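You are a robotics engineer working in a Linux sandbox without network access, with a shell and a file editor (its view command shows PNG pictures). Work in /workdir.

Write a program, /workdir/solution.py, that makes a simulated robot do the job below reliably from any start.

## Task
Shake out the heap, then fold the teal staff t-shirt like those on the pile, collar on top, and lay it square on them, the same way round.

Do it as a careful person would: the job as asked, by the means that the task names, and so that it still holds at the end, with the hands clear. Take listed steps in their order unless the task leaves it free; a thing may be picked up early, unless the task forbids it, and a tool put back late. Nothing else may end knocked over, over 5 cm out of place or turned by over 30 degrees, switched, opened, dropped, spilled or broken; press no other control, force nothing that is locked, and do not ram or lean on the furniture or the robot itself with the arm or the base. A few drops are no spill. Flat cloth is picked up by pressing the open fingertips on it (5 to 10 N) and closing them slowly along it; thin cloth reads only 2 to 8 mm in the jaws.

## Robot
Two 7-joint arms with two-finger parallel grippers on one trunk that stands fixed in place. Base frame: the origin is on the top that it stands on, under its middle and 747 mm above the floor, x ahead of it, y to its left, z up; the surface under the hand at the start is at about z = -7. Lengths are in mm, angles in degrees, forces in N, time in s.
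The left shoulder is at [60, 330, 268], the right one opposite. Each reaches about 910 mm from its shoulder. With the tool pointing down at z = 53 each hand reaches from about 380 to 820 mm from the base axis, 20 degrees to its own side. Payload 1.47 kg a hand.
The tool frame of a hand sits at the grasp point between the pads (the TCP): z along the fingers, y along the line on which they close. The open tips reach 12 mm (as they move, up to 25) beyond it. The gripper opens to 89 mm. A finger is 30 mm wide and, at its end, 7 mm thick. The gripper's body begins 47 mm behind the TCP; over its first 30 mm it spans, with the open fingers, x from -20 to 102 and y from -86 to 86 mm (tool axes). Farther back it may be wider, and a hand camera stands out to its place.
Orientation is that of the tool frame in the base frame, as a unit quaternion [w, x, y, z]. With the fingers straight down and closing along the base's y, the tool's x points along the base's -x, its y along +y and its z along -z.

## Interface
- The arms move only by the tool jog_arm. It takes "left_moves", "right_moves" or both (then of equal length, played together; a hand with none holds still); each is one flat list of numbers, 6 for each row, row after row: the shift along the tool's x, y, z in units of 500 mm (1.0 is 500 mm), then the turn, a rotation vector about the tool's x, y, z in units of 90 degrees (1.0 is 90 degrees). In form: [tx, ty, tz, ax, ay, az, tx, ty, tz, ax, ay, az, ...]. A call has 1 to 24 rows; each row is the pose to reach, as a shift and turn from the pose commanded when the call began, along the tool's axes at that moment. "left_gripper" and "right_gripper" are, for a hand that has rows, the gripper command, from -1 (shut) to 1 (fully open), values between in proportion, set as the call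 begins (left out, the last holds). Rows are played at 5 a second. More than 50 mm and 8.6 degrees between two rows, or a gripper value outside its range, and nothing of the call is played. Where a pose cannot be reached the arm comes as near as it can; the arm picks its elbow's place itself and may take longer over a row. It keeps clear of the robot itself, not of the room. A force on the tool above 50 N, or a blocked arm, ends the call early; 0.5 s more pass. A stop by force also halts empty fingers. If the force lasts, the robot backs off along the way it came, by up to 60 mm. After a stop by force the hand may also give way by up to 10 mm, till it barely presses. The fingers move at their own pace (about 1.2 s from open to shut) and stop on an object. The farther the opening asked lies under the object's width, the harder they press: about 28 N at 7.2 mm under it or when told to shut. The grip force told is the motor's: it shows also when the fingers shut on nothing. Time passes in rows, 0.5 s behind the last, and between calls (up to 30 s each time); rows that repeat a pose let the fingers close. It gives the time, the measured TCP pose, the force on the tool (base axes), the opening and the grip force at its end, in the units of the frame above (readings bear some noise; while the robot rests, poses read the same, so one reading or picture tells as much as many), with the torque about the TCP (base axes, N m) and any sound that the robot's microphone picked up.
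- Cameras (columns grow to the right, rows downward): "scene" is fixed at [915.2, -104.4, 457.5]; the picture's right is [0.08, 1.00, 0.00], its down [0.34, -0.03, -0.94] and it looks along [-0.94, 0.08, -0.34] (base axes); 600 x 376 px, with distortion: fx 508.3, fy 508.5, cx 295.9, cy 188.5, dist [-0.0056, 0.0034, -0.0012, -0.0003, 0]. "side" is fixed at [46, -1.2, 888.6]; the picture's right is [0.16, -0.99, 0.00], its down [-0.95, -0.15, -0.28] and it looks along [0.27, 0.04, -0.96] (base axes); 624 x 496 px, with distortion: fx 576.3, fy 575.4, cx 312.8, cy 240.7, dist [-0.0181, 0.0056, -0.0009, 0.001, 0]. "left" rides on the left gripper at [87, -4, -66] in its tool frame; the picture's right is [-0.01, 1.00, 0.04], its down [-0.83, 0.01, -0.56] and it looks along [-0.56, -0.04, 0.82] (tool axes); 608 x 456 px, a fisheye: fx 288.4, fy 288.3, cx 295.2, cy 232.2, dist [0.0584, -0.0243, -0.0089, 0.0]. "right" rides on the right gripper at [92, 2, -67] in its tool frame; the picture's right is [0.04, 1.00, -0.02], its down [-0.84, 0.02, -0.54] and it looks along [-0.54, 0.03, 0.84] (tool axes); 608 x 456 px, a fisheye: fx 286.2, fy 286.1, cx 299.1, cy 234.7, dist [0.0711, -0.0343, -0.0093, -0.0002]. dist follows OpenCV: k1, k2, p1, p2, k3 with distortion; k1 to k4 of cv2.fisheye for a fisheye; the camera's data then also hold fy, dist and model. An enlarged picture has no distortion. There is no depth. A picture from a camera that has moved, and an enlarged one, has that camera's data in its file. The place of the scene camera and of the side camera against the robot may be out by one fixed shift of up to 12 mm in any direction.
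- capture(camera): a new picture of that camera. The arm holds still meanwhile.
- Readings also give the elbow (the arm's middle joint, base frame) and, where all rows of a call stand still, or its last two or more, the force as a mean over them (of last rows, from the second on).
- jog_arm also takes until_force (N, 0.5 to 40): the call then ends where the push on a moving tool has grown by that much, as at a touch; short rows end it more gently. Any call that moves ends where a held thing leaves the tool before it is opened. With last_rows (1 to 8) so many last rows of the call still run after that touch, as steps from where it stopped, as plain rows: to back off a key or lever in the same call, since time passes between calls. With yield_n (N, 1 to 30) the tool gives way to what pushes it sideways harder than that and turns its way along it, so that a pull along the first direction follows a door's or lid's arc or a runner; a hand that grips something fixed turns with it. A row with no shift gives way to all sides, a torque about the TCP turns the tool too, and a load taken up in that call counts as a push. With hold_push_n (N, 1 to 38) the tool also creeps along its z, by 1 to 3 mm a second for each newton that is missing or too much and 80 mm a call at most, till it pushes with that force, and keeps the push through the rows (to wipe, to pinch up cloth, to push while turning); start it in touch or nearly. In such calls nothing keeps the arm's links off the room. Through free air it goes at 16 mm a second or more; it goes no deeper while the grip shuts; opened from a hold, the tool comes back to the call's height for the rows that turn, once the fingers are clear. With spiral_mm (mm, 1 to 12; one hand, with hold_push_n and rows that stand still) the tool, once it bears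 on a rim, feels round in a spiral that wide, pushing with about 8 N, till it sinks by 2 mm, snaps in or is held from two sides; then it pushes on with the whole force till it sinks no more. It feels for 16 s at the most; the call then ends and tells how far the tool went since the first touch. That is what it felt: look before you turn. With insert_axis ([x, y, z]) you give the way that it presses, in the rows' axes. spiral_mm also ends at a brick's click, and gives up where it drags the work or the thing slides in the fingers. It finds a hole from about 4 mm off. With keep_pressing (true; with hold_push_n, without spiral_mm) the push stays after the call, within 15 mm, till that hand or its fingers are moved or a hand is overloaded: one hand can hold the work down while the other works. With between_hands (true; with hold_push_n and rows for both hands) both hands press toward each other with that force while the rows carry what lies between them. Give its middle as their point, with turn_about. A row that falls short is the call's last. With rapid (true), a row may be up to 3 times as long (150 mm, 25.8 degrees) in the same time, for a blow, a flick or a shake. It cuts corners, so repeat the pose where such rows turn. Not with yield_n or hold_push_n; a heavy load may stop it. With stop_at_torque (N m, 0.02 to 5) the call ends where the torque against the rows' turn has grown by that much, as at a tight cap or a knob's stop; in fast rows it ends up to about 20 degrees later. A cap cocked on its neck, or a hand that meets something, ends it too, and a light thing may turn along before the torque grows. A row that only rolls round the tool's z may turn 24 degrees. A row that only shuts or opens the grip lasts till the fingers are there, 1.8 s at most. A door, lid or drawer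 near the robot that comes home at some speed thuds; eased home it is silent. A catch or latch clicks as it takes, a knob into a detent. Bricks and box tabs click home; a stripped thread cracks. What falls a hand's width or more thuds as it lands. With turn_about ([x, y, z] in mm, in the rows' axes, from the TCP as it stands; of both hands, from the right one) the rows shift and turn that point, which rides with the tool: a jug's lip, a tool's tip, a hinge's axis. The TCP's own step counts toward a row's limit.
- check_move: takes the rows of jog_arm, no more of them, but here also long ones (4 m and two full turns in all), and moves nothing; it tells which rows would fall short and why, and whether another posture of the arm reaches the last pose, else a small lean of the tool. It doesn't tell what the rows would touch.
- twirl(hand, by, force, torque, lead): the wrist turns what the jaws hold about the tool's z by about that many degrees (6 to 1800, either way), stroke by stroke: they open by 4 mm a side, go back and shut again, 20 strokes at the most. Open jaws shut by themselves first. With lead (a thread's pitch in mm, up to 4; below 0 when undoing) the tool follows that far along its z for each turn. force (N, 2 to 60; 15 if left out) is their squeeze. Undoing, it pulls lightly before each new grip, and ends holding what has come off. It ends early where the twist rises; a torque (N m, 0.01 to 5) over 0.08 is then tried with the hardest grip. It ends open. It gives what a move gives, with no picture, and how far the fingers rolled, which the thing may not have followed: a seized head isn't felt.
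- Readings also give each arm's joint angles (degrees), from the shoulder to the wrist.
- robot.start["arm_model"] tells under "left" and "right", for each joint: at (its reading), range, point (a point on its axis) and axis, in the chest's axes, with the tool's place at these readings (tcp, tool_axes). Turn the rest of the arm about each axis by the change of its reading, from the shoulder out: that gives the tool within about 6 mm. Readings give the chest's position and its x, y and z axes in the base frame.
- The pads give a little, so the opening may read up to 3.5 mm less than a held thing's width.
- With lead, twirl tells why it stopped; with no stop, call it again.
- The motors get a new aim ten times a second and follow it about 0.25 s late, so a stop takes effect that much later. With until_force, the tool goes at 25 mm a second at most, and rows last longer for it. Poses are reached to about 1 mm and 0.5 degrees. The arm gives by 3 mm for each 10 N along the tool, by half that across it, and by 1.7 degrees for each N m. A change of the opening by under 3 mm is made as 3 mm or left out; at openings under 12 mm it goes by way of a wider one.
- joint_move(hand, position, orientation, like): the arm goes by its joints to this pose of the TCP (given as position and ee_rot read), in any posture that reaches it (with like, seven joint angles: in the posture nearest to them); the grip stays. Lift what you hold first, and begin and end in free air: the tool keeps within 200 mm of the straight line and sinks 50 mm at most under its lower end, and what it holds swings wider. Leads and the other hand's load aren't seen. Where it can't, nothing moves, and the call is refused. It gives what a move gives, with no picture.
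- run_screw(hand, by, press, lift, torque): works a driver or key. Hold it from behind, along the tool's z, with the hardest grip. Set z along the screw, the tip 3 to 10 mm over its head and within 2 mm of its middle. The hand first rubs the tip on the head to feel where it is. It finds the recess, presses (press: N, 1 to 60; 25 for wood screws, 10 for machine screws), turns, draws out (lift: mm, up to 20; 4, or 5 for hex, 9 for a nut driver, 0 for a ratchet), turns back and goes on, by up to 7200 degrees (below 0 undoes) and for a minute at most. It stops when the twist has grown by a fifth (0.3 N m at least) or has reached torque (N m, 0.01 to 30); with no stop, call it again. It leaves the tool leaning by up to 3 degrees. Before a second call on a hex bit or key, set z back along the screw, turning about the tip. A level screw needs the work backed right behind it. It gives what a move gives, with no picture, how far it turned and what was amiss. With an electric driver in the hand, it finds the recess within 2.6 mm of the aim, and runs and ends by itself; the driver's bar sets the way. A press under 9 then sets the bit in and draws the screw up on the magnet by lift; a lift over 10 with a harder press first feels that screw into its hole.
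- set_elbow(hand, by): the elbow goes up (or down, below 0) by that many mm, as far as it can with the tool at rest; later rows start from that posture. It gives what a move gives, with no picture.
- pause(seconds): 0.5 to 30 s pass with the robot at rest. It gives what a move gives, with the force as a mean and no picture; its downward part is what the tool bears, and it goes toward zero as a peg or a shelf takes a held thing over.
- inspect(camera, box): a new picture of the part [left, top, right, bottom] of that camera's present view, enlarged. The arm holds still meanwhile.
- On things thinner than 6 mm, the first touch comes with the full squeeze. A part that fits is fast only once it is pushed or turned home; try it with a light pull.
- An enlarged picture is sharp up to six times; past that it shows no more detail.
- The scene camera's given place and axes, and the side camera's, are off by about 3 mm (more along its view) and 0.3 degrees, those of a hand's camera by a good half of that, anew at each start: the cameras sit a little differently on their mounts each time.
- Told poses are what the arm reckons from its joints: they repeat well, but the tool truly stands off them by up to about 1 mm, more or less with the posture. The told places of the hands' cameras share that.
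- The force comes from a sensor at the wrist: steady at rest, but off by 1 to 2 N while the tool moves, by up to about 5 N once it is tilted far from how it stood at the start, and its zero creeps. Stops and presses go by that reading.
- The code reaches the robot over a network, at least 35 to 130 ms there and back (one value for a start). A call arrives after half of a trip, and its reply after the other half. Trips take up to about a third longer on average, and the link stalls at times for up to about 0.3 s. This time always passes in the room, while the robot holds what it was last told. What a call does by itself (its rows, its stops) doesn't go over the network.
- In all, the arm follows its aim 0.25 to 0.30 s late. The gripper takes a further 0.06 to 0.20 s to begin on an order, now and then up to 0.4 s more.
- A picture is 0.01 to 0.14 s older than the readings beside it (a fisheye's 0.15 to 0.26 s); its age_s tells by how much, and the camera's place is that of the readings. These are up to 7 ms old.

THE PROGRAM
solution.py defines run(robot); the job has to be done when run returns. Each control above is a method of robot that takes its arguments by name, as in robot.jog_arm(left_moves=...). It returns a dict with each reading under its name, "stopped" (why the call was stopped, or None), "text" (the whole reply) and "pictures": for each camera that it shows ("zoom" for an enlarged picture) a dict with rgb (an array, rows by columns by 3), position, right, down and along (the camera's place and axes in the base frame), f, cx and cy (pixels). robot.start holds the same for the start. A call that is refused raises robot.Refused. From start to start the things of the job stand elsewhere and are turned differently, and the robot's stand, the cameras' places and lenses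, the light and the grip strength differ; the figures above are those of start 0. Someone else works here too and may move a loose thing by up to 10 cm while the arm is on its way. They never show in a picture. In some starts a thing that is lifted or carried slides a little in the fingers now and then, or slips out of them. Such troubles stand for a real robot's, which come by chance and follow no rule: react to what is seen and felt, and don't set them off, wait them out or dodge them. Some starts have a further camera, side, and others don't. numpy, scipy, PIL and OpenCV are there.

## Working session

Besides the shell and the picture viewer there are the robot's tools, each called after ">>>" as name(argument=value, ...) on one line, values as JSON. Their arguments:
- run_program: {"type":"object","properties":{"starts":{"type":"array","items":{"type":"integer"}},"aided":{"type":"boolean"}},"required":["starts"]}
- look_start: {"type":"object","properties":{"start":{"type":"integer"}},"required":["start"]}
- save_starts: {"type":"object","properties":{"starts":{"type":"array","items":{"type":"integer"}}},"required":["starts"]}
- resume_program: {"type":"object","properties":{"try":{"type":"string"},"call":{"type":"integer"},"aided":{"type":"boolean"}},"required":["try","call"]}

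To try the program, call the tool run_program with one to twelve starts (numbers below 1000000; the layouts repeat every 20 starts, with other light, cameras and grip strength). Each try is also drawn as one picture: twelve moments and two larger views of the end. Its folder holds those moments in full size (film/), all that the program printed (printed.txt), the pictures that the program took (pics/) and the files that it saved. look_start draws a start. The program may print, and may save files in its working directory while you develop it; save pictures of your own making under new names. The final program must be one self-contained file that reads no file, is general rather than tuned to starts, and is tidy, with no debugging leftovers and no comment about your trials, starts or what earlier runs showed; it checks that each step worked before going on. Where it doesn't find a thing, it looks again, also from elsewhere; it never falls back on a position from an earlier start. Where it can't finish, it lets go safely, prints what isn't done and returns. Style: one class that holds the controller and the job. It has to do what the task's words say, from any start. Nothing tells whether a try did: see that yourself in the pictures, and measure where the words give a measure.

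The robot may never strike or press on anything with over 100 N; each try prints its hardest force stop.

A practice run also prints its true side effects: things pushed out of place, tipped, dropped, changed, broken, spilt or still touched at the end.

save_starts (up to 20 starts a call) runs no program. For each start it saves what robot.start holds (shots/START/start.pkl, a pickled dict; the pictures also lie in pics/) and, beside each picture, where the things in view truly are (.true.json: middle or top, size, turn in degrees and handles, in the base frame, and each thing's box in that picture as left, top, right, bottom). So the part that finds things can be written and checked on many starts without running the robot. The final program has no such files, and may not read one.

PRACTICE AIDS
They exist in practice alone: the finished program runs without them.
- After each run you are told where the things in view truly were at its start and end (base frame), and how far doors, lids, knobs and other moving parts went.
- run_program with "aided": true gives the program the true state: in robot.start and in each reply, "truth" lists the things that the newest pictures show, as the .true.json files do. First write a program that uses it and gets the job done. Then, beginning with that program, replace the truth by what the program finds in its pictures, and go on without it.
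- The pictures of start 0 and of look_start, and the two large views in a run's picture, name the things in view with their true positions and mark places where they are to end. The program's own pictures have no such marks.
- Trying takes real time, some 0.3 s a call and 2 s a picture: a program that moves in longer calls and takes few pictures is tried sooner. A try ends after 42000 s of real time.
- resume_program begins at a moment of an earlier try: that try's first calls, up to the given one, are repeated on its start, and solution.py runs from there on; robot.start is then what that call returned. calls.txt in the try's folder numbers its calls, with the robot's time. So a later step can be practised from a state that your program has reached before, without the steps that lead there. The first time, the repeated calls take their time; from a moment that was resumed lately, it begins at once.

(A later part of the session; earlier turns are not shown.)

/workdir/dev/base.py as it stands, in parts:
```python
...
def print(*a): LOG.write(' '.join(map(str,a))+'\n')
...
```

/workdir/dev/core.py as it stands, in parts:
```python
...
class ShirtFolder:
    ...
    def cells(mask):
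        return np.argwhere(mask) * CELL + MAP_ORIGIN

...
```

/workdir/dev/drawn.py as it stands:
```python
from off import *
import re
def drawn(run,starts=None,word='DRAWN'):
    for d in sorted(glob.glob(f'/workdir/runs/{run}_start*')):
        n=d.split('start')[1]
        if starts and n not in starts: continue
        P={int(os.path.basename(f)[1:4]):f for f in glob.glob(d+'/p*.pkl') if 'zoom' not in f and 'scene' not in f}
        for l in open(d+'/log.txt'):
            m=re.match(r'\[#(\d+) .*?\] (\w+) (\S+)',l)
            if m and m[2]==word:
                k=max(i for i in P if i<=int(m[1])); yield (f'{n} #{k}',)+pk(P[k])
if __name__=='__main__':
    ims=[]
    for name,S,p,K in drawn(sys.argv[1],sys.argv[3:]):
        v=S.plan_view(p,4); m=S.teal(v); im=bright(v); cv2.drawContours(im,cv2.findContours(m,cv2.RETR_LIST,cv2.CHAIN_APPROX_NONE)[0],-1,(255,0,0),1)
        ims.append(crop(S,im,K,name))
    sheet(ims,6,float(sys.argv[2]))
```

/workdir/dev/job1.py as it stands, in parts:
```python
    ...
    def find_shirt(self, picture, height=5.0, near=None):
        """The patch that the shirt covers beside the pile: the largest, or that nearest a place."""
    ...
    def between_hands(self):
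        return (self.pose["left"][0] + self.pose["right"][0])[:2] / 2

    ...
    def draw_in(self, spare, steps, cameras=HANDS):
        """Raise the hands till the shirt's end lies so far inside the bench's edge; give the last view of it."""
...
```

View /workdir/v/b.jpg

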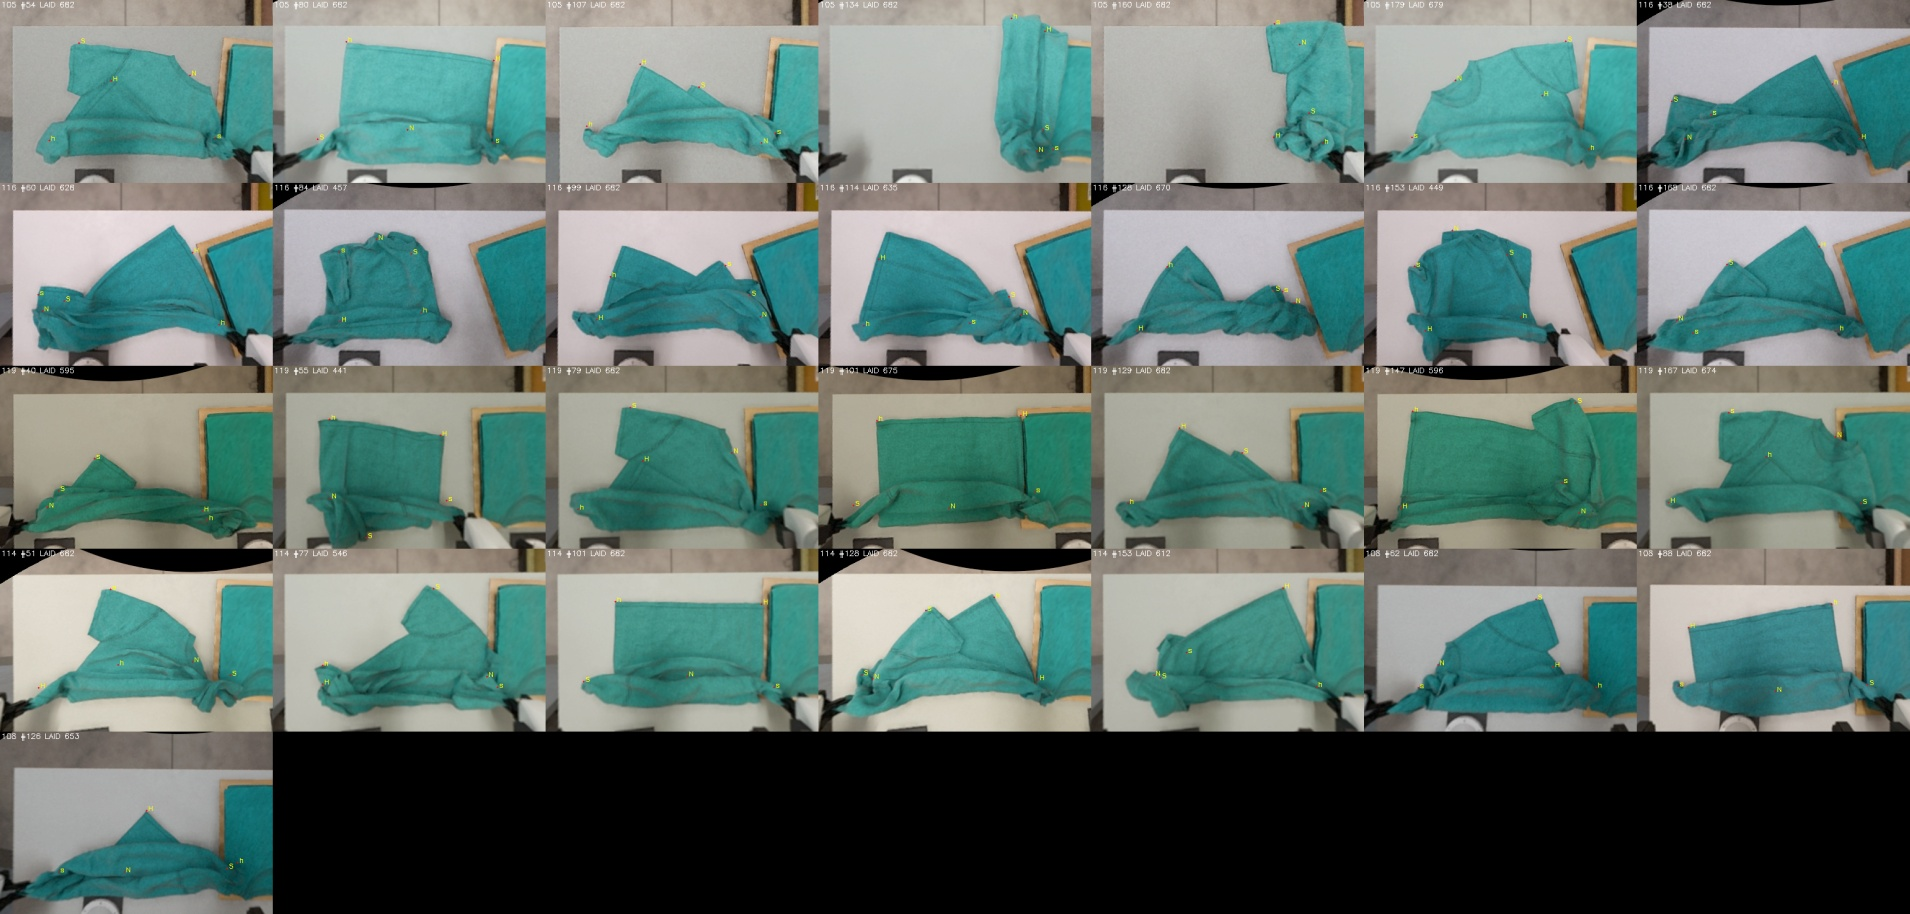

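View /workdir/v/a.jpg

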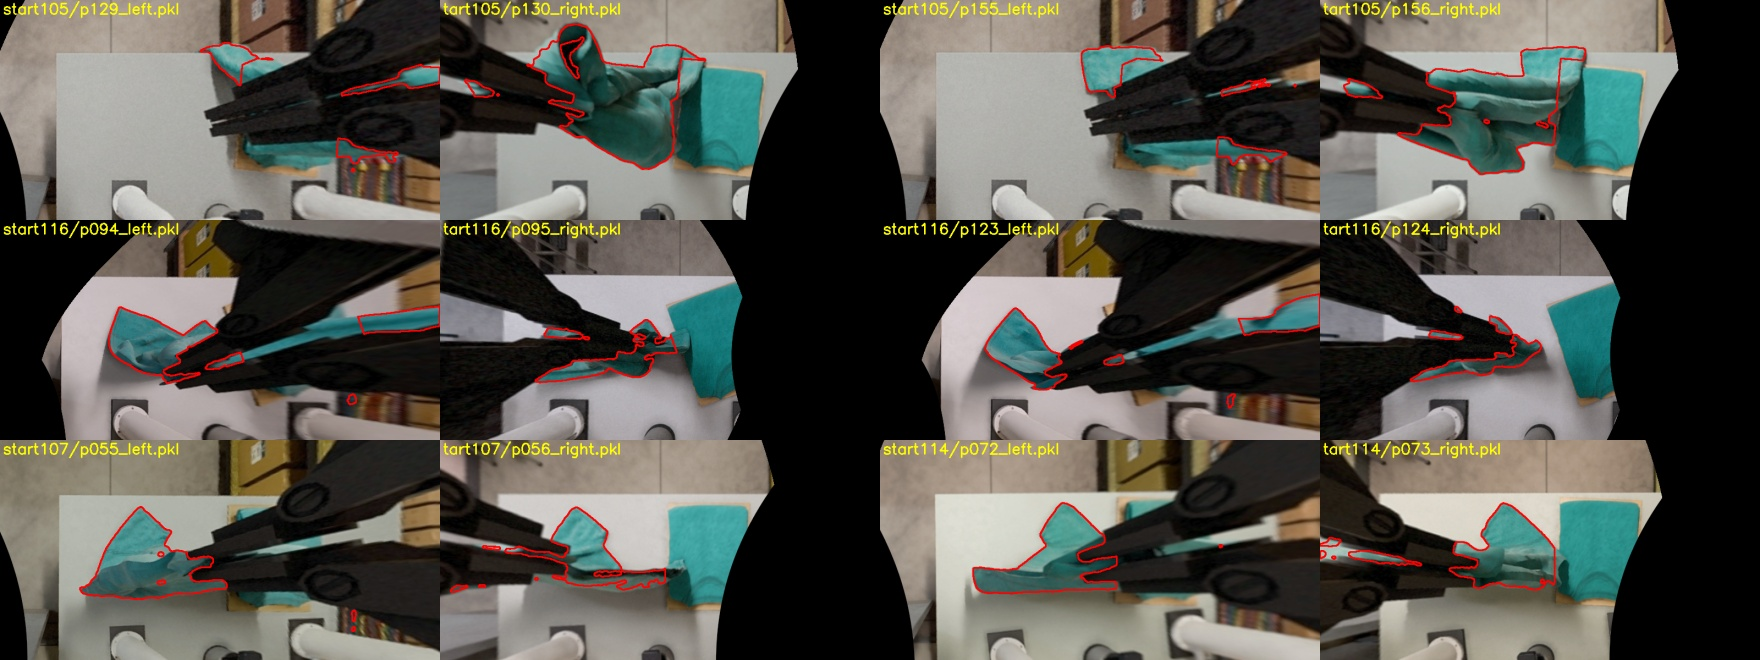

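```bash
cd /workdir/dev && cat > /tmp/r.py <<'E'
import sys; sys.path.insert(0,'/workdir/dev')
from drawn import *
CELL=2.;MO=G['MAP_ORIGIN']
def fit(S,mask):
    offsets=np.arange(-140.,141,4); far=CELL*(mask*np.arange(len(mask))[:,None]).max(axis=0); fits=[]
    for y in S.between_hands()[1]+np.arange(-88,89,4):
        edge=far[((y+offsets-MO[1])/CELL).astype(int)]
        for half in (58,64,70,76,82):
            a=np.abs(offsets)-half
            A=np.c_[offsets*0+1,offsets,np.interp(a,[-82,-25,0,20],[0,.2,1,0]),-np.maximum(a-20,0)]
            c=np.linalg.lstsq(A,edge,rcond=None)[0]
            if 7<c[2]<35 and .15<c[3]<.75: fits.append((np.abs(edge-A@c).mean(),c[1],c[0],y,half,c[2],c[3]))
    return min(fits,default=(99,0,0,0,0,0,0))
neg=[]
for run in('016','018'):
  for name,S,p,K in drawn(run,None,'COLLAR'):
    y=S.between_hands()[1]; S.capture=lambda c:p
    _,m=S.draw_in(55,0,['right'])
    f=fit(S,m); hem=abs(K[0,0]-245)<90 and abs(K[1,0]-245)<90 and min(K[:2,2])>190
    if K[4,2]>-30: print(name,hem,np.round(f,2).tolist(),'err',(np.array(f[2:4])-K[4,:2]).round(), 'len',round(S.pose['left'][0][2]+.77*(f[2]-245)))
  for name,S,p,K in drawn(run,None,'LAID'):
    try: m=S.find_shirt(p)
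    except Exception: continue
    yy=S.cells(m)[:,1].mean(); S.between_hands=lambda:np.array([245,yy]); f=fit(S,m); neg.append((round(float(f[0]),1),round(float(f[1]),2),name))
print(sorted(neg)[:12])
E
python /tmp/r.py
```

```text
80 #92 True [1.37, -0.1, 593.44, 103.73, 70.0, 15.14, 0.24] err [-1. -0.] len 707
81 #100 True [3.58, -0.09, 536.3, 256.55, 76.0, 8.05, 0.69] err [ 47. 166.] len 563
81 #136 False [99, 0, 0, 0, 0, 0, 0] err [-253.  -87.] len 213
83 #58 True [1.82, -0.11, 605.33, 204.75, 64.0, 16.26, 0.51] err [-1.  4.] len 705
83 #85 True [1.79, 0.01, 593.12, 184.42, 70.0, 19.12, 0.53] err [-0. -4.] len 719
86 #117 True [2.09, 0.01, 607.0, 238.62, 82.0, 8.29, 0.15] err [-7.  5.] len 720
89 #46 False [99, 0, 0, 0, 0, 0, 0] err [-233. -247.] len 158
89 #75 True [2.23, -0.03, 584.07, 77.11, 70.0, 21.35, 0.4] err [-0. -2.] len 691
89 #118 False [44.63, -0.08, 49.87, -14.89, 58.0, 9.62, 0.7] err [-171. -176.] len 196
94 #92 False [23.07, -1.11, 485.19, 332.39, 82.0, 34.18, 0.23] err [157. 336.] len 569
94 #123 True [1.26, -0.1, 516.1, 298.13, 70.0, 19.81, 0.42] err [-4. -6.] len 551
97 #156 True [1.48, -0.05, 590.6, 276.29, 64.0, 17.5, 0.43] err [-2.  6.] len 732
98 #80 True [1.61, 0.09, 582.68, 207.49, 64.0, 15.94, 0.41] err [-0.  0.] len 711
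100 #75 True [3.29, 0.1, 594.02, 39.65, 64.0, 14.81, 0.37] err [-2. 15.] len 675
101 #142 True [2.14, -0.03, 593.39, 264.12, 64.0, 17.84, 0.24] err [ 2. -5.] len 662
103 #163 True [1.25, -0.09, 594.74, 177.63, 64.0, 16.72, 0.45] err [-3.  5.] len 695
107 #119 True [2.0, -0.01, 576.75, 288.09, 76.0, 16.36, 0.25] err [4. 5.] len 651
107 #125 True [1.73, -0.02, 583.7, 298.92, 76.0, 15.86, 0.25] err [2. 7.] len 656
107 #144 True [3.06, 0.02, 575.11, 284.32, 76.0, 25.99, 0.23] err [ 3. 10.] len 682
107 #154 True [3.03, 0.03, 581.07, 288.2, 76.0, 26.96, 0.22] err [ 4. 12.] len 685
109 #83 True [1.15, -0.09, 584.38, 111.76, 64.0, 16.06, 0.44] err [-1.  4.] len 673
110 #88 True [1.87, 0.0, 597.54, 233.7, 76.0, 15.29, 0.28] err [-1. -3.] len 699
110 #106 True [2.05, 0.1, 588.31, 221.23, 76.0, 20.66, 0.3] err [0. 9.] len 687
113 #152 True [2.18, 0.03, 561.41, 303.37, 76.0, 17.25, 0.23] err [ 1. -0.] len 691
113 #166 True [3.37, -0.14, 543.59, 371.37, 76.0, 21.04, 0.37] err [-3.  1.] len 645
114 #176 True [1.16, -0.05, 596.5, 277.92, 76.0, 15.39, 0.55] err [-3.  1.] len 720
116 #75 True [99, 0, 0, 0, 0, 0, 0] err [-567. -277.] len 226
116 #141 True [4.35, -0.1, 588.44, 292.0, 58.0, 10.83, 0.74] err [ -4. -35.] len 656
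119 #49 False [99, 0, 0, 0, 0, 0, 0] err [-228. -347.] len 156
[(0.9, -0.1, '94 #128'), (1.1, 0.03, '107 #163'), (1.3, 0.02, '86 #124'), (4.0, -0.42, '105 #179'), (4.2, -0.52, '92 #50'), (4.2, 0.12, '89 #137'), (4.4, -0.42, '99 #37'), (4.6, -0.51, '88 #42'), (4.7, 0.41, '119 #129'), (5.1, 0.34, '80 #131'), (5.1, 0.47, '101 #109'), (5.5, 0.4, '105 #107')]
```

```bash
cd /workdir && cat dev/core.py
```

```text
"""Shake out a heaped t-shirt, fold it like those on the pile and lay it on them.

Lengths are in mm, angles in degrees.  Places are given in the bench frame: the base frame
turned square to the bench's edges, with z = 0 on the bench top.
"""
import cv2
import numpy as np
from scipy import ndimage, stats
from scipy.spatial.transform import Rotation

HANDS = ("left", "right")
OUTWARD = {"left": 1.0, "right": -1.0}
OTHER = {"left": "right", "right": "left"}
OPEN = 89.0                         # widest opening of the jaws
TIP = 24.0                          # nearly shut fingertips reach this far beyond the TCP
WRIST = 247.0                       # from the TCP back to the wrist
WRIST_OFFSET = 76.0                 # from the wrist across to the hand's axis
UPPER_ARM, FOREARM = 298.0, 351.0
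HAND_BALLS = np.array([[0, 0, -WRIST], [0, 0, -180], [0, 0, -110], [95, 0, -80], [0, 50, -65], [0, -50, -65], [0, 0, 0]])
BALL_RADII = np.array([55] * 4 + [65] * 4 + [70] * 5 + [50, 45, 55, 35, 30, 30, 20])
BALL_BULGES = np.array([0] * 7 + [-15, 20, 20, 10] + [0] * 9)   # how much wider the links are sideways
COMFORT = 15.0                      # the margin that the arms like to keep
CELL = 2.0                          # size of a cell of the maps of the bench
MAP_ORIGIN = np.array([0.0, -800.0])
MAP_SHAPE = (400, 800)
HALF_BODY = 232.0                   # half the width of the shirt's body
HEM_SPANS = (385.0, 505.0)          # how far apart the hands get when they hold the hem's corners
HEM_HOLD = 655.0                    # hands that hold the hem are at least this high above the hanging collar
LOOSE = 630.0                       # a shirt that hangs this far from a tip has come loose
WIDEST = 690.0                      # the hands never go farther apart
NEAREST = 245.0                     # the hands draw the shirt in as far as this
DRAW = 0.77                         # by how much they rise to draw its end in by a millimetre
SLACK = 25.0                        # by how much a neat fold may differ from the pile
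SLANT = -20.0                       # the turn at which both hands reach the halved shirt's side
ATTEMPTS = 8
PATIENCE = 700.0                    # no new attempt begins after so many seconds
SEAM = 3.0                          # a seam stands out from the cloth's grain by this factor


class Trouble(Exception):
    """A step could not be done."""


class ShirtFolder:
    """The controller of both arms, and the job."""

    def __init__(self, robot):
        self.robot = robot
        self.reading = robot.start
        self.bench = np.eye(3)      # the bench's axes in the base frame
        self.level = np.zeros(3)    # the bench frame's origin in the base frame
        self.front = np.inf         # x of the bench's far edge
        self.side = np.inf          # y of the bench's left edge
        self.inner = None           # y at which the free part of the bench ends at the pile
        self.pile = None
        self.draped = False         # whether the shirt may have been left on the pile
        self.pose = {hand: self.measured(hand) for hand in HANDS}
        self.jaws = dict.fromkeys(HANDS, OPEN)  # the openings last asked for
        self.facing = dict(OUTWARD)  # the side of each holding hand on which its camera stands

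    # ---------------------------------------------------------------- geometry

    @staticmethod
    def unit(vector):
        vector = np.asarray(vector, float)
        return vector / (np.linalg.norm(vector, axis=-1, keepdims=True) + 1e-9)

    @staticmethod
    def bearing(vector):
        return float(np.degrees(np.arctan2(vector[1], vector[0])))

    @staticmethod
    def direction(angle):
        return np.array([np.cos(np.radians(angle)), np.sin(np.radians(angle))])

    def axes(self, angle):
        """The directions along a bearing and to the left of it, as rows."""
        return np.array([self.direction(angle), self.direction(angle + 90)])

    @staticmethod
    def wrap(angle, period=360.0):
        return (angle + period / 2) % period - period / 2

    @staticmethod
    def aim(heading, lean=0.0, toward=0.0):
        """Fingers down with the camera on the side `heading`, then leaning toward `toward`."""
        turn = Rotation.from_euler("ZYZ", [toward, -lean, heading - toward], degrees=True)
        return turn.as_matrix() @ np.diag([1.0, -1.0, -1.0])

    def to_base(self, points):
        return np.asarray(points, float) @ self.bench.T + self.level

    def to_bench(self, points):
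        return (np.asarray(points, float) - self.level) @ self.bench

    # -------------------------------------------------------------- kinematics

    def measured(self, hand):
        w, x, y, z = self.reading[hand + "_ee_rot"]
        axes = Rotation.from_quat([x, y, z, w]).as_matrix()
        return self.to_bench(self.reading[hand + "_position"]), self.bench.T @ axes

    def joints(self, hand):
        return np.array(self.reading[hand + "_joint angles"], float)

    def force(self, hand):
        return np.array(self.reading[hand + "_wrist_force"], float) @ self.bench

    def shoulder(self, hand):
        start = self.robot.start
        return self.to_bench(np.add(start["arm_model"][hand]["point"][0], start["chest position"]))

    def chain(self, hand, angles):
        """The tool's place and axes, and the joints' places and axes, at these joint angles."""
        model = self.robot.start["arm_model"][hand]
        points, axes = np.array(model["point"]), self.unit(model["axis"])
        turns = Rotation.from_rotvec(axes * np.radians(angles - model["at"])[:, None]).as_matrix()
        turn, shift = self.bench.T, self.to_bench(self.robot.start["chest position"])
        for i, step in enumerate(turns):
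            point = turn @ points[i] + shift
            turn = turn @ step
            shift = point - turn @ points[i]
            points[i], axes[i] = point, turn @ axes[i]
        return turn @ model["tcp"] + shift, turn @ np.transpose(model["tool_axes"]), points, axes

    def response(self, hand, angles, free=1.0):
        """The tool's pose, and how the joints answer its shift (by 300 mm) and turn (by a radian)."""
        place, turn, points, axes = self.chain(hand, angles)
        jacobian = np.vstack([np.cross(axes, place - points).T / 300, axes.T]) * free
        return place, turn, jacobian.T @ np.linalg.inv(jacobian @ jacobian.T + 0.002 * np.eye(6))

    def follow(self, hand, angles, pose, free=1.0):
        """Joint angles with which the arm follows to a near pose, and by how much it misses it."""
        low, high = np.transpose(self.robot.start["arm_model"][hand]["range"])
        for _ in range(25):
            place, turn, response = self.response(hand, angles, free)
            error = np.r_[(pose[0] - place) / 300, Rotation.from_matrix(pose[1] @ turn.T).as_rotvec()]
            if np.linalg.norm(error) < 0.004:
                break
            step = response @ error
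            angles = np.clip(angles + np.degrees(step * min(1.0, 0.15 / np.abs(step).max())), low, high)
        return angles, 300 * np.linalg.norm(error)

    def balls(self, hand, angles):
        """Centres of the balls that cover an arm, from its foot to its fingers."""
        place, turn, points, _ = self.chain(hand, angles)
        return np.vstack([np.linspace(points[0] - [0, 0, 230], points[0], 4), np.linspace(points[0], points[2], 4),
                          np.linspace(points[3], points[4], 5), place + HAND_BALLS @ turn.T])

    def margins(self, hand, angles, other):
        """How far an arm is from its joints' stops, its reach, the room and the other arm's balls."""
        centres = self.balls(hand, angles)
        x, y, z = centres.T
        low, high = np.transpose(self.robot.start["arm_model"][hand]["range"])
        reach = UPPER_ARM + FOREARM - 4 - np.linalg.norm(centres[12] - centres[3])
        beside = np.maximum(self.side + 70 - y, x - self.front + 100) - BALL_RADII - BALL_BULGES
        room = np.min([x + 100, np.hypot(x, y) - BALL_RADII - 25, beside], axis=0)
        apart = (np.linalg.norm(centres[:, None] - other, axis=2) - BALL_RADII).min(axis=1) - BALL_RADII
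        return np.r_[3 * (angles - low), 3 * (high - angles), 1.5 * reach, room[7:], apart[5:], z[-1] - 10]

    def rehearse(self, paths, give=False):
        """The paths, tried on the arms' model; with `give`, the hands lean where that makes room."""
        angles = {hand: self.joints(hand) for hand in HANDS}
        balls = {hand: self.balls(hand, angles[hand]) for hand in HANDS}
        least = {hand: np.minimum(0, self.margins(hand, angles[hand], balls[OTHER[hand]]) - 3) for hand in paths}
        leans = {hand: np.zeros(3) for hand in paths}
        tried = {hand: [] for hand in paths}
        for row in zip(*paths.values()):
            poses, misses = {}, {}
            for hand, pose in zip(paths, row):
                poses[hand] = self.leaning(pose, leans[hand])
                angles[hand], misses[hand] = self.follow(hand, angles[hand], poses[hand])
                balls[hand] = self.balls(hand, angles[hand])
            for hand, pose in zip(paths, row):
                other = balls[OTHER[hand]]
                margins = self.margins(hand, angles[hand], other)
                for _ in range(2 if give and (leans[hand].any() or margins.min() < COMFORT) else 0):
                    leans[hand] = self.relief(hand, angles[hand], other, margins, leans[hand])
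                    poses[hand] = self.leaning(pose, leans[hand])
                    angles[hand], misses[hand] = self.follow(hand, angles[hand], poses[hand])
                    margins = self.margins(hand, angles[hand], other)
                if misses[hand] > 4:
                    raise Trouble(f"the {hand} hand can't reach {pose[0].round()}")
                if (margins < least[hand]).any():
                    raise Trouble(f"the {hand} arm has no room at {pose[0].round()}")
                tried[hand].append(poses[hand])
        return tried

    @staticmethod
    def leaning(pose, lean):
        """A pose turned about its fingertips by a rotation vector in the tool's axes."""
        turn = pose[1] @ Rotation.from_rotvec(lean, degrees=True).as_matrix()
        return pose[0] + TIP * (pose[1][:, 2] - turn[:, 2]), turn

    def relief(self, hand, angles, other, margins, lean):
        """The least lean of the hand that makes its arm's margins comfortable."""
        place, turn, response = self.response(hand, angles)
        slopes = np.transpose([self.margins(hand, angles + response[:, 3:] @ axis, other) - margins
                               for axis in turn.T])
        stiffness = np.diag([np.interp(place[2], [40, 130], [25, 0.6]), 0.6, 0.6])
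        needs = COMFORT - margins + slopes @ lean
        wanted = lean
        for _ in range(6):
            tight = slopes @ wanted < needs
            best = np.linalg.solve(slopes[tight].T @ slopes[tight] + stiffness, slopes[tight].T @ needs[tight])
            wanted = min(np.linspace(wanted, best, 9),
                         key=lambda w: w @ stiffness @ w + (np.maximum(needs - slopes @ w, 0) ** 2).sum())
        return lean + np.clip(wanted - lean, -10, 10)

    # ------------------------------------------------------------------ motion

    def note(self, reply):
        """Keep a call's readings; where the arm ended off its aim, go on from where it is."""
        self.reading = reply
        for hand in HANDS:
            place, turn = self.measured(hand)
            aimed_place, aimed_turn = self.pose[hand]
            if np.linalg.norm(place - aimed_place) > 2.5:
                aimed_place = place
            if Rotation.from_matrix(turn @ aimed_turn.T).magnitude() > np.radians(1.5):
                aimed_turn = turn
            self.pose[hand] = aimed_place, aimed_turn

    def play(self, paths, grip=None, **options):
        """Play equally long lists of poses; tell whether a touch that was asked for ended them."""
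        for _ in range(12):
            paths = self.split(paths, 3 if options.get("rapid") else 1)
            stopped = self.jog({hand: path[:24] for hand, path in paths.items()}, grip or {}, options)
            if stopped:
                if "until_force" in options and "asked" in stopped:
                    return True
                raise Trouble(stopped)
            gaps = np.max([[np.linalg.norm(place - self.pose[hand][0]) for place, _ in path[:24]]
                           for hand, path in paths.items()], axis=0)
            played = len(gaps) if gaps[-1] < gaps.min() + 15 else gaps.argmin() + 1
            paths = {hand: path[played:] for hand, path in paths.items()}
            if not any(paths.values()):
                return False
        raise Trouble("an arm keeps falling short of its way")

    def jog(self, paths, grip, options):
        """Play poses in one call; tell why it was stopped, if it was."""
        call = dict(options)
        for hand, path in paths.items():
            place, turn = self.pose[hand]
            rows = [np.r_[(p - place) @ turn / 500, Rotation.from_matrix(turn.T @ t).as_rotvec(degrees=True) / 90]
                    for p, t in path]
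            call[hand + "_moves"] = np.ravel(rows).tolist()
            if hand in grip:
                call[hand + "_gripper"] = float(2 * grip[hand] / OPEN - 1)
        reply = self.robot.jog_arm(**call)
        self.jaws.update(grip)
        self.pose.update({hand: path[-1] for hand, path in paths.items()})
        self.note(reply)
        return reply["stopped"]

    def tilt(self, hand, places):
        """The least lean of the hand that keeps the wrist in reach and the elbow off the wall."""
        offsets = np.atleast_2d(places) - self.shoulder(hand)
        reach = np.hypot(offsets[:, :1], offsets[:, 1:2])
        leans = np.radians(np.arange(-50.0, 96.0))
        out = reach - WRIST * np.sin(leans) - WRIST_OFFSET * np.cos(leans)
        up = offsets[:, 2:] + WRIST * np.cos(leans) - WRIST_OFFSET * np.sin(leans)
        far = np.hypot(out, up)
        bend = (UPPER_ARM ** 2 + far ** 2 - FOREARM ** 2) / (2 * UPPER_ARM * far)
        backward = np.degrees(np.arctan2(up, out) + np.arccos(np.clip(bend, -1, 1))) - 100
        cost = np.degrees(np.abs(leans)) + 4 * np.maximum(backward, 0) + 6 * np.maximum(far - 622, 0)
        weights = np.exp(cost.min(axis=1, keepdims=True) - cost)
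        lean = weights @ leans / weights.sum(axis=1)
        return Rotation.from_rotvec(self.unit(np.cross(offsets, [0, 0, 1])) * lean[:, None]).as_matrix()

    def easy(self, hand, place, heading=None):
        """The pose at a place that is easiest for the arm, by default with the camera outermost."""
        place = np.array(place, float)
        if heading is None:
            heading = self.bearing(place - self.shoulder(hand))
        return place, self.tilt(hand, place)[0] @ self.aim(heading)

    def between(self, hand, start, goal, shares):
        """Poses along the straight line between two, leaning on the way as the arm needs it."""
< truncated lines 282-291 >
...otation.from_euler("z", headings[0] + (headings[1] - headings[0]) * shares, degrees=True)
        return places, (self.tilt(hand, places) @ turns.as_matrix() @ self.aim(0) @ rests[0]
                        @ Rotation.from_rotvec(twist * shares).as_matrix())

    def route(self, goals, step):
        """Poses, row by row, that take the hands through their lists of goals together."""
        now, turn = dict(self.pose), step / 5 if step > 48 else 7.5
        paths = {hand: [] for hand in goals}
        fine = np.linspace(0, 1, 81)
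        for leg in range(max(map(len, goals.values()))):
            ends, rows = {}, np.full(len(fine) - 1, 1e-6)
            for hand, stops in goals.items():
                place, axes = stops[min(leg, len(stops) - 1)]
                ends[hand] = (now[hand][0] if place is None else np.array(place, float),
                              now[hand][1] if axes is None else axes)
                places, turns = self.between(hand, now[hand], ends[hand], fine)
                twists = Rotation.from_matrix(turns[1:] @ turns[:-1].transpose(0, 2, 1)).magnitude()
                shifts = np.linalg.norm(np.diff(places, axis=0), axis=1)
                rows = np.max([rows, shifts / step, np.degrees(twists) / turn], axis=0)
            rows = np.r_[0, np.cumsum(rows)]
            shares = np.interp(np.linspace(0, rows[-1], int(np.ceil(rows[-1])) + 1)[1:], rows, fine)
            for hand, end in ends.items():
                paths[hand] += list(zip(*self.between(hand, now[hand], end, shares)))
            now.update(ends)
        return paths

    def move(self, goals, step=48.0, **options):
        """Move hands to a (place, axes) or through a list of them; None keeps what is."""
        goals = {hand: goal if isinstance(goal, list) else [goal] for hand, goal in goals.items()}
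        if step > 48:
            options["rapid"] = True
        return self.play(self.rehearse(self.route(goals, step), give=True), **options)

    def feasible(self, goals, step=80.0):
        try:
            self.rehearse(self.route(goals, step), give=True)
        except Trouble:
            return False
        return True

    def split(self, paths, pace):
        """The paths with rows added where one is too long to be played."""
        parts = {hand: [self.pose[hand]] for hand in paths}
        for row in zip(*paths.values()):
            steps = {hand: (place - parts[hand][-1][0], Rotation.from_matrix(turn @ parts[hand][-1][1].T).as_rotvec())
                     for hand, (place, turn) in zip(paths, row)}
            size = max(max(np.linalg.norm(shift) / 49.5, np.linalg.norm(twist) / 0.148) for shift, twist in steps.values())
            shares = np.linspace(0, 1, int(size / pace) + 2)[1:]
            for hand, (shift, twist) in steps.items():
                place, turn = parts[hand][-1]
                parts[hand] += [(place + shift * k, Rotation.from_rotvec(twist * k).as_matrix() @ turn) for k in shares]
        return {hand: part[1:] for hand, part in parts.items()}

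    def touch(self, hand, depth):
        """Lower a hand by so much at the most; tell whether it met something."""
        place, turn = self.pose[hand]
        return self.play({hand: [(place - [0, 0, drop], turn) for drop in range(3, depth, 3)]}, until_force=3)

    def grip(self, openings):
        self.play({hand: [self.pose[hand]] for hand in openings}, openings)

    def upright(self, hand, pose):
        """Joint angles for a pose with the upper arm untwisted, so that the elbow stands upright."""
        place, turn = pose
        reach = self.bearing(self.bench @ (place - turn[:, 2] * WRIST - self.shoulder(hand)))
        angles = np.array([-OUTWARD[hand] * reach, 0, 0, 90, 0, 70, 0])
        for step in zip(*self.between(hand, self.chain(hand, angles)[:2], pose, np.linspace(0, 1, 5))):
            angles = self.follow(hand, angles, step, np.arange(7) != 2)[0]
        return angles

    def untwist(self, hands=HANDS, allowed=18.0):
        """Bring elbows that have drifted sideways upright again; the hands stay where they are."""
        for hand in hands:
            pose, twisted = self.pose[hand], self.joints(hand)
            if abs(twisted[2]) > allowed:
                upright = self.upright(hand, pose)
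                stray = np.linalg.norm(self.chain(hand, (twisted + upright) / 2)[0] - pose[0])
                stages = int(np.sqrt(stray / (20 if self.holds(hand) else 80))) + 1
                for angles in np.linspace(twisted, upright, stages + 1)[1:]:
                    self.swing_to(hand, pose, self.follow(hand, angles, pose)[0])

    def swing_to(self, hand, pose, posture=None):
        """Go to a pose by the joints; by default, into the posture with the elbow upright."""
        x, y, z, w = Rotation.from_matrix(self.bench @ pose[1]).as_quat().tolist()
        reply = self.robot.joint_move(hand=hand, position=self.to_base(pose[0]).tolist(), orientation=[w, x, y, z],
                                      like=(self.upright(hand, pose) if posture is None else posture).tolist())
        self.pose[hand] = pose
        self.note(reply)
        if reply["stopped"]:
            raise Trouble(reply["stopped"])

    def set_frame(self, bench, level):
        poses = {hand: (self.to_base(p), self.bench @ t) for hand, (p, t) in self.pose.items()}
        self.bench, self.level = bench, np.array([0.0, 0.0, level])
        self.pose = {hand: (self.to_bench(p), bench.T @ t) for hand, (p, t) in poses.items()}

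    def holds(self, hand):
        return self.jaws[hand] == 0 and self.reading[hand + "_opening"] > 0.6

    # ------------------------------------------------------------------ vision

    def capture(self, camera):
        return self.robot.capture(camera=camera)["pictures"][camera]

    def enlarge(self, camera, picture, place, radius):
        """A sharper picture of what lies round a place that this camera's picture shows."""
        ring = [place + np.r_[radius * self.direction(angle), 0] for angle in range(0, 360, 45)]
        pixels = np.clip(self.project(picture, ring), 0, np.array(picture["rgb"].shape[1::-1]) - 1).astype(int)
        box = np.r_[pixels.min(axis=0), pixels.max(axis=0)].tolist()
        return self.robot.inspect(camera=camera, box=box)["pictures"]["zoom"]

    def project(self, picture, points):
        """Pixels at which points show in a picture; far outside it if they are out of view."""
        offsets = self.to_base(points) - picture["position"]
        x, y, z = (offsets @ picture[axis] for axis in ("right", "down", "along"))
        radius = np.hypot(x, y) + 1e-9
        angle = np.arctan2(radius, z)
        if picture.get("model") == "fisheye":
            spread = angle * np.polyval(np.r_[picture["dist"][::-1], 1], angle ** 2)
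        else:
            spread = np.tan(angle)
        scale = np.where(angle < 1.05, spread, 50) / radius
        return np.stack([picture["cx"] + picture["f"] * x * scale,
                         picture["cy"] + picture.get("fy", picture["f"]) * y * scale], -1)

    def sample(self, picture, points):
        pixels = self.project(picture, points).astype(np.float32)
        return cv2.remap(np.ascontiguousarray(picture["rgb"]), pixels, None, cv2.INTER_LINEAR)

    def plan_view(self, picture, height=0.0):
        """A picture as a map of the level plane at this height: rows along x, columns along y."""
        cells = np.moveaxis(np.indices(MAP_SHAPE), 0, -1) * CELL + MAP_ORIGIN
        return self.sample(picture, np.dstack([cells, np.full(MAP_SHAPE, height)]))

    @staticmethod
    def at(image, points):
        """Values of a map at places on the bench."""
        cells = np.moveaxis((np.asarray(points) - MAP_ORIGIN) / CELL, -1, 0)
        return ndimage.map_coordinates(image.astype(np.float32), cells, order=1)

    @staticmethod
    def disc(radius):
        size = 2 * int(round(radius / CELL)) + 1
        return cv2.getStructuringElement(cv2.MORPH_ELLIPSE, (size, size))

    def teal(self, image):
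        """Where a picture is clearly greener and bluer than the light's own cast makes it."""
        red, green, blue = cv2.split(cv2.GaussianBlur(image.astype(np.float32), (0, 0), 0.8))
        tint = (green - red - 2) / (green + red + 1)
        cast = np.percentile(np.r_[0, tint[(tint < 0.2) & (green > 30)]], 70)
        mask = ((tint > np.clip(cast + 0.14, 0.11, 0.21)) & (blue > red)).astype(np.uint8)
        mask = cv2.morphologyEx(mask, cv2.MORPH_OPEN, self.disc(4))
        return cv2.morphologyEx(mask, cv2.MORPH_CLOSE, self.disc(4))

    @staticmethod
    def blobs(mask, least=8000.0):
        """The patches of a mask that have at least this area, filled, the largest first."""
        labels, count = ndimage.label(mask)
        areas = np.bincount(labels.ravel(), minlength=count + 1)[1:] * CELL ** 2
        return [ndimage.binary_fill_holes(labels == i + 1).astype(np.uint8)
                for i in np.argsort(-areas) if areas[i] >= least]

    @staticmethod
    def cells(mask):
        return np.argwhere(mask) * CELL + MAP_ORIGIN

    @staticmethod
    def outline(mask, spacing=4.0):
        """Evenly spaced places round a patch, anticlockwise."""
        contours, _ = cv2.findContours(mask, cv2.RETR_EXTERNAL, cv2.CHAIN_APPROX_NONE)
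        points = max(contours, key=len)[:, 0, ::-1] * CELL + MAP_ORIGIN
        points = ndimage.gaussian_filter1d(points, 1.5, axis=0, mode="wrap")
        points = np.vstack([points, points[0]])
        run = np.r_[0, np.cumsum(np.linalg.norm(np.diff(points, axis=0), axis=1))]
        even = np.arange(0, run[-1], spacing)
        return np.stack([np.interp(even, run, points[:, i]) for i in (0, 1)], -1)

    def bench_edges(self, picture):
        """The bench's turn, and the distances of its far and its left edge."""
        view = self.plan_view(picture)
        colour = np.log(cv2.GaussianBlur(view.astype(np.float32), (0, 0), 1.0) + 10)
        layers = cv2.split(colour)

        def edge(angle, distances, along):
            normal, line = self.direction(angle), self.direction(angle + 90)
            places = distances[:, None, None] * normal + along[:, None] * line
            values = np.stack([self.at(layer, places) for layer in layers], -1)
            steps = np.linalg.norm(values[4:] - values[:-4], axis=-1)
            scores = np.percentile(np.minimum(steps, 0.5), 30, axis=1) + 0.2 * steps.mean(axis=1)
            return scores, distances[2:-2]

        def far_edge(angle):
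            return edge(angle, np.arange(420.0, 720.0, 2), np.arange(40.0, 380.0, 8))

        def first_peak(scores, distances):
            first = int(np.argmax(scores > min(0.22, 0.6 * scores.max())))
            return distances[first + np.argmax(scores[first:first + 6])]

        angle = max(np.arange(-12, 12.1, 0.4), key=lambda a: far_edge(a)[0].max())
        scores, distances = far_edge(angle)
        if scores.max() < 0.08:
            raise Trouble("the bench's edge doesn't show")
        front = first_peak(scores, distances)
        side = first_peak(*edge(angle + 90, np.arange(250.0, 760.0, 2), np.arange(15.0, 200.0, 5) - front))
        return angle, front, side

    def rectangle(self, mask):
        """Middle, bearing of the long sides, length and width of a roughly oblong patch."""
        points = self.outline(mask)
        _, size, angle = cv2.minAreaRect(points.astype(np.float32))
        angle = self.wrap(angle + (90 if size[0] < size[1] else 0), 180)
        for _ in range(3):
            axes = self.axes(angle)
            along, across = axes @ points.T
            mid = (along.max() + along.min()) / 2, np.median(across)
            flank = np.abs(along - mid[0]) < 0.36 * np.ptp(along)
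            sides = [flank & (across < across.mean()), flank & (across > across.mean())]
            slope = np.mean([np.polyfit(along[side], across[side], 1)[0] for side in sides])
            angle += np.degrees(np.arctan(slope))
        low, high = (np.median(across[side]) for side in sides)
        near, far = np.percentile(along, [1, 99])
        middle = np.array([near + far, low + high]) / 2 @ axes
        return {"middle": middle, "angle": angle, "length": far - near, "width": high - low,
                "fill": mask.sum() * CELL ** 2 / (np.ptp(along) * np.ptp(across))}

    def corners(self, oblong, margin=0.0):
        half = np.array([oblong["length"], oblong["width"]]) / 2 + margin
        return oblong["middle"] + np.array([[1, 1], [-1, 1], [-1, -1], [1, -1]]) * half @ self.axes(oblong["angle"])

    def rim(self, mask, starts, angle):
        """Where lines from places inside a patch, along a bearing, leave it."""
        steps = np.arange(0, 400.0)
        places = np.asarray(starts)[:, None] + steps[:, None] * self.direction(angle)
        return places[np.arange(len(places)), np.argmax(self.at(mask, places) < 0.5, axis=1)]

    def straight_edge(self, mask, inside, angle, offsets):
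        """The edge of a patch beyond a place: its point straight ahead, and the bearing out of it."""
        axes = self.axes(angle)
        ahead = (self.rim(mask, inside + offsets[:, None] * axes[1], angle) - inside) @ axes[0]
        slope, middle = stats.siegelslopes(ahead, offsets)
        return inside + middle * axes[0], angle - np.degrees(np.arctan(slope))

    def neckline(self, picture, neck, angle, sweep):
        """How clearly the deep seam of a collar's front curves round a place, and where it runs."""
        turns, radii = np.radians(np.arange(-sweep, sweep + 1.0))[:, None], np.arange(45, 104, 0.6)
        places = neck[:2] + np.dstack([-radii * np.cos(turns), 1.3 * radii * np.sin(turns)]) @ self.axes(angle)
        shade = np.log(self.sample(picture, np.insert(places, 2, neck[2], axis=2))[..., 1:].sum(axis=2) + 10.0)
        lines = ndimage.gaussian_filter(shade - shade.mean(), (2.5, 1.8), order=(0, 2), truncate=6)
        totals = np.clip(lines / (1.48 * np.median(np.abs(lines)) + 1e-9), -1, 5)
        jumps = 0.2 * np.subtract.outer(*[np.arange(len(radii))] * 2) ** 2
        for i in range(1, len(turns)):
            totals[i] += (totals[i - 1] - jumps).max(axis=1)
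        path = [totals[-1].argmax()]
        for total in totals[-2::-1]:
            path.append((total - jumps[path[-1]]).argmax())
        return totals[-1].max() / len(turns), places[np.arange(len(turns)), path[::-1]]

    def front_collar(self, camera, picture, neck, angle):
        """The middle of the collar's edge near a place, if the shirt lies front up there."""
        close = self.enlarge(camera, picture, neck - np.r_[40 * self.direction(angle), 0], 150)
        across = self.direction(angle + 90)
        for _ in range(3):
            clarity, seam = self.neckline(close, neck, angle, 72)
            neck = neck + np.r_[across, 0] * np.mean((np.r_[seam[:24], seam[-24:]] - neck[:2]) @ across)
        if clarity < SEAM:
            raise Trouble("the front of the collar doesn't show")
        return neck[:2]
```

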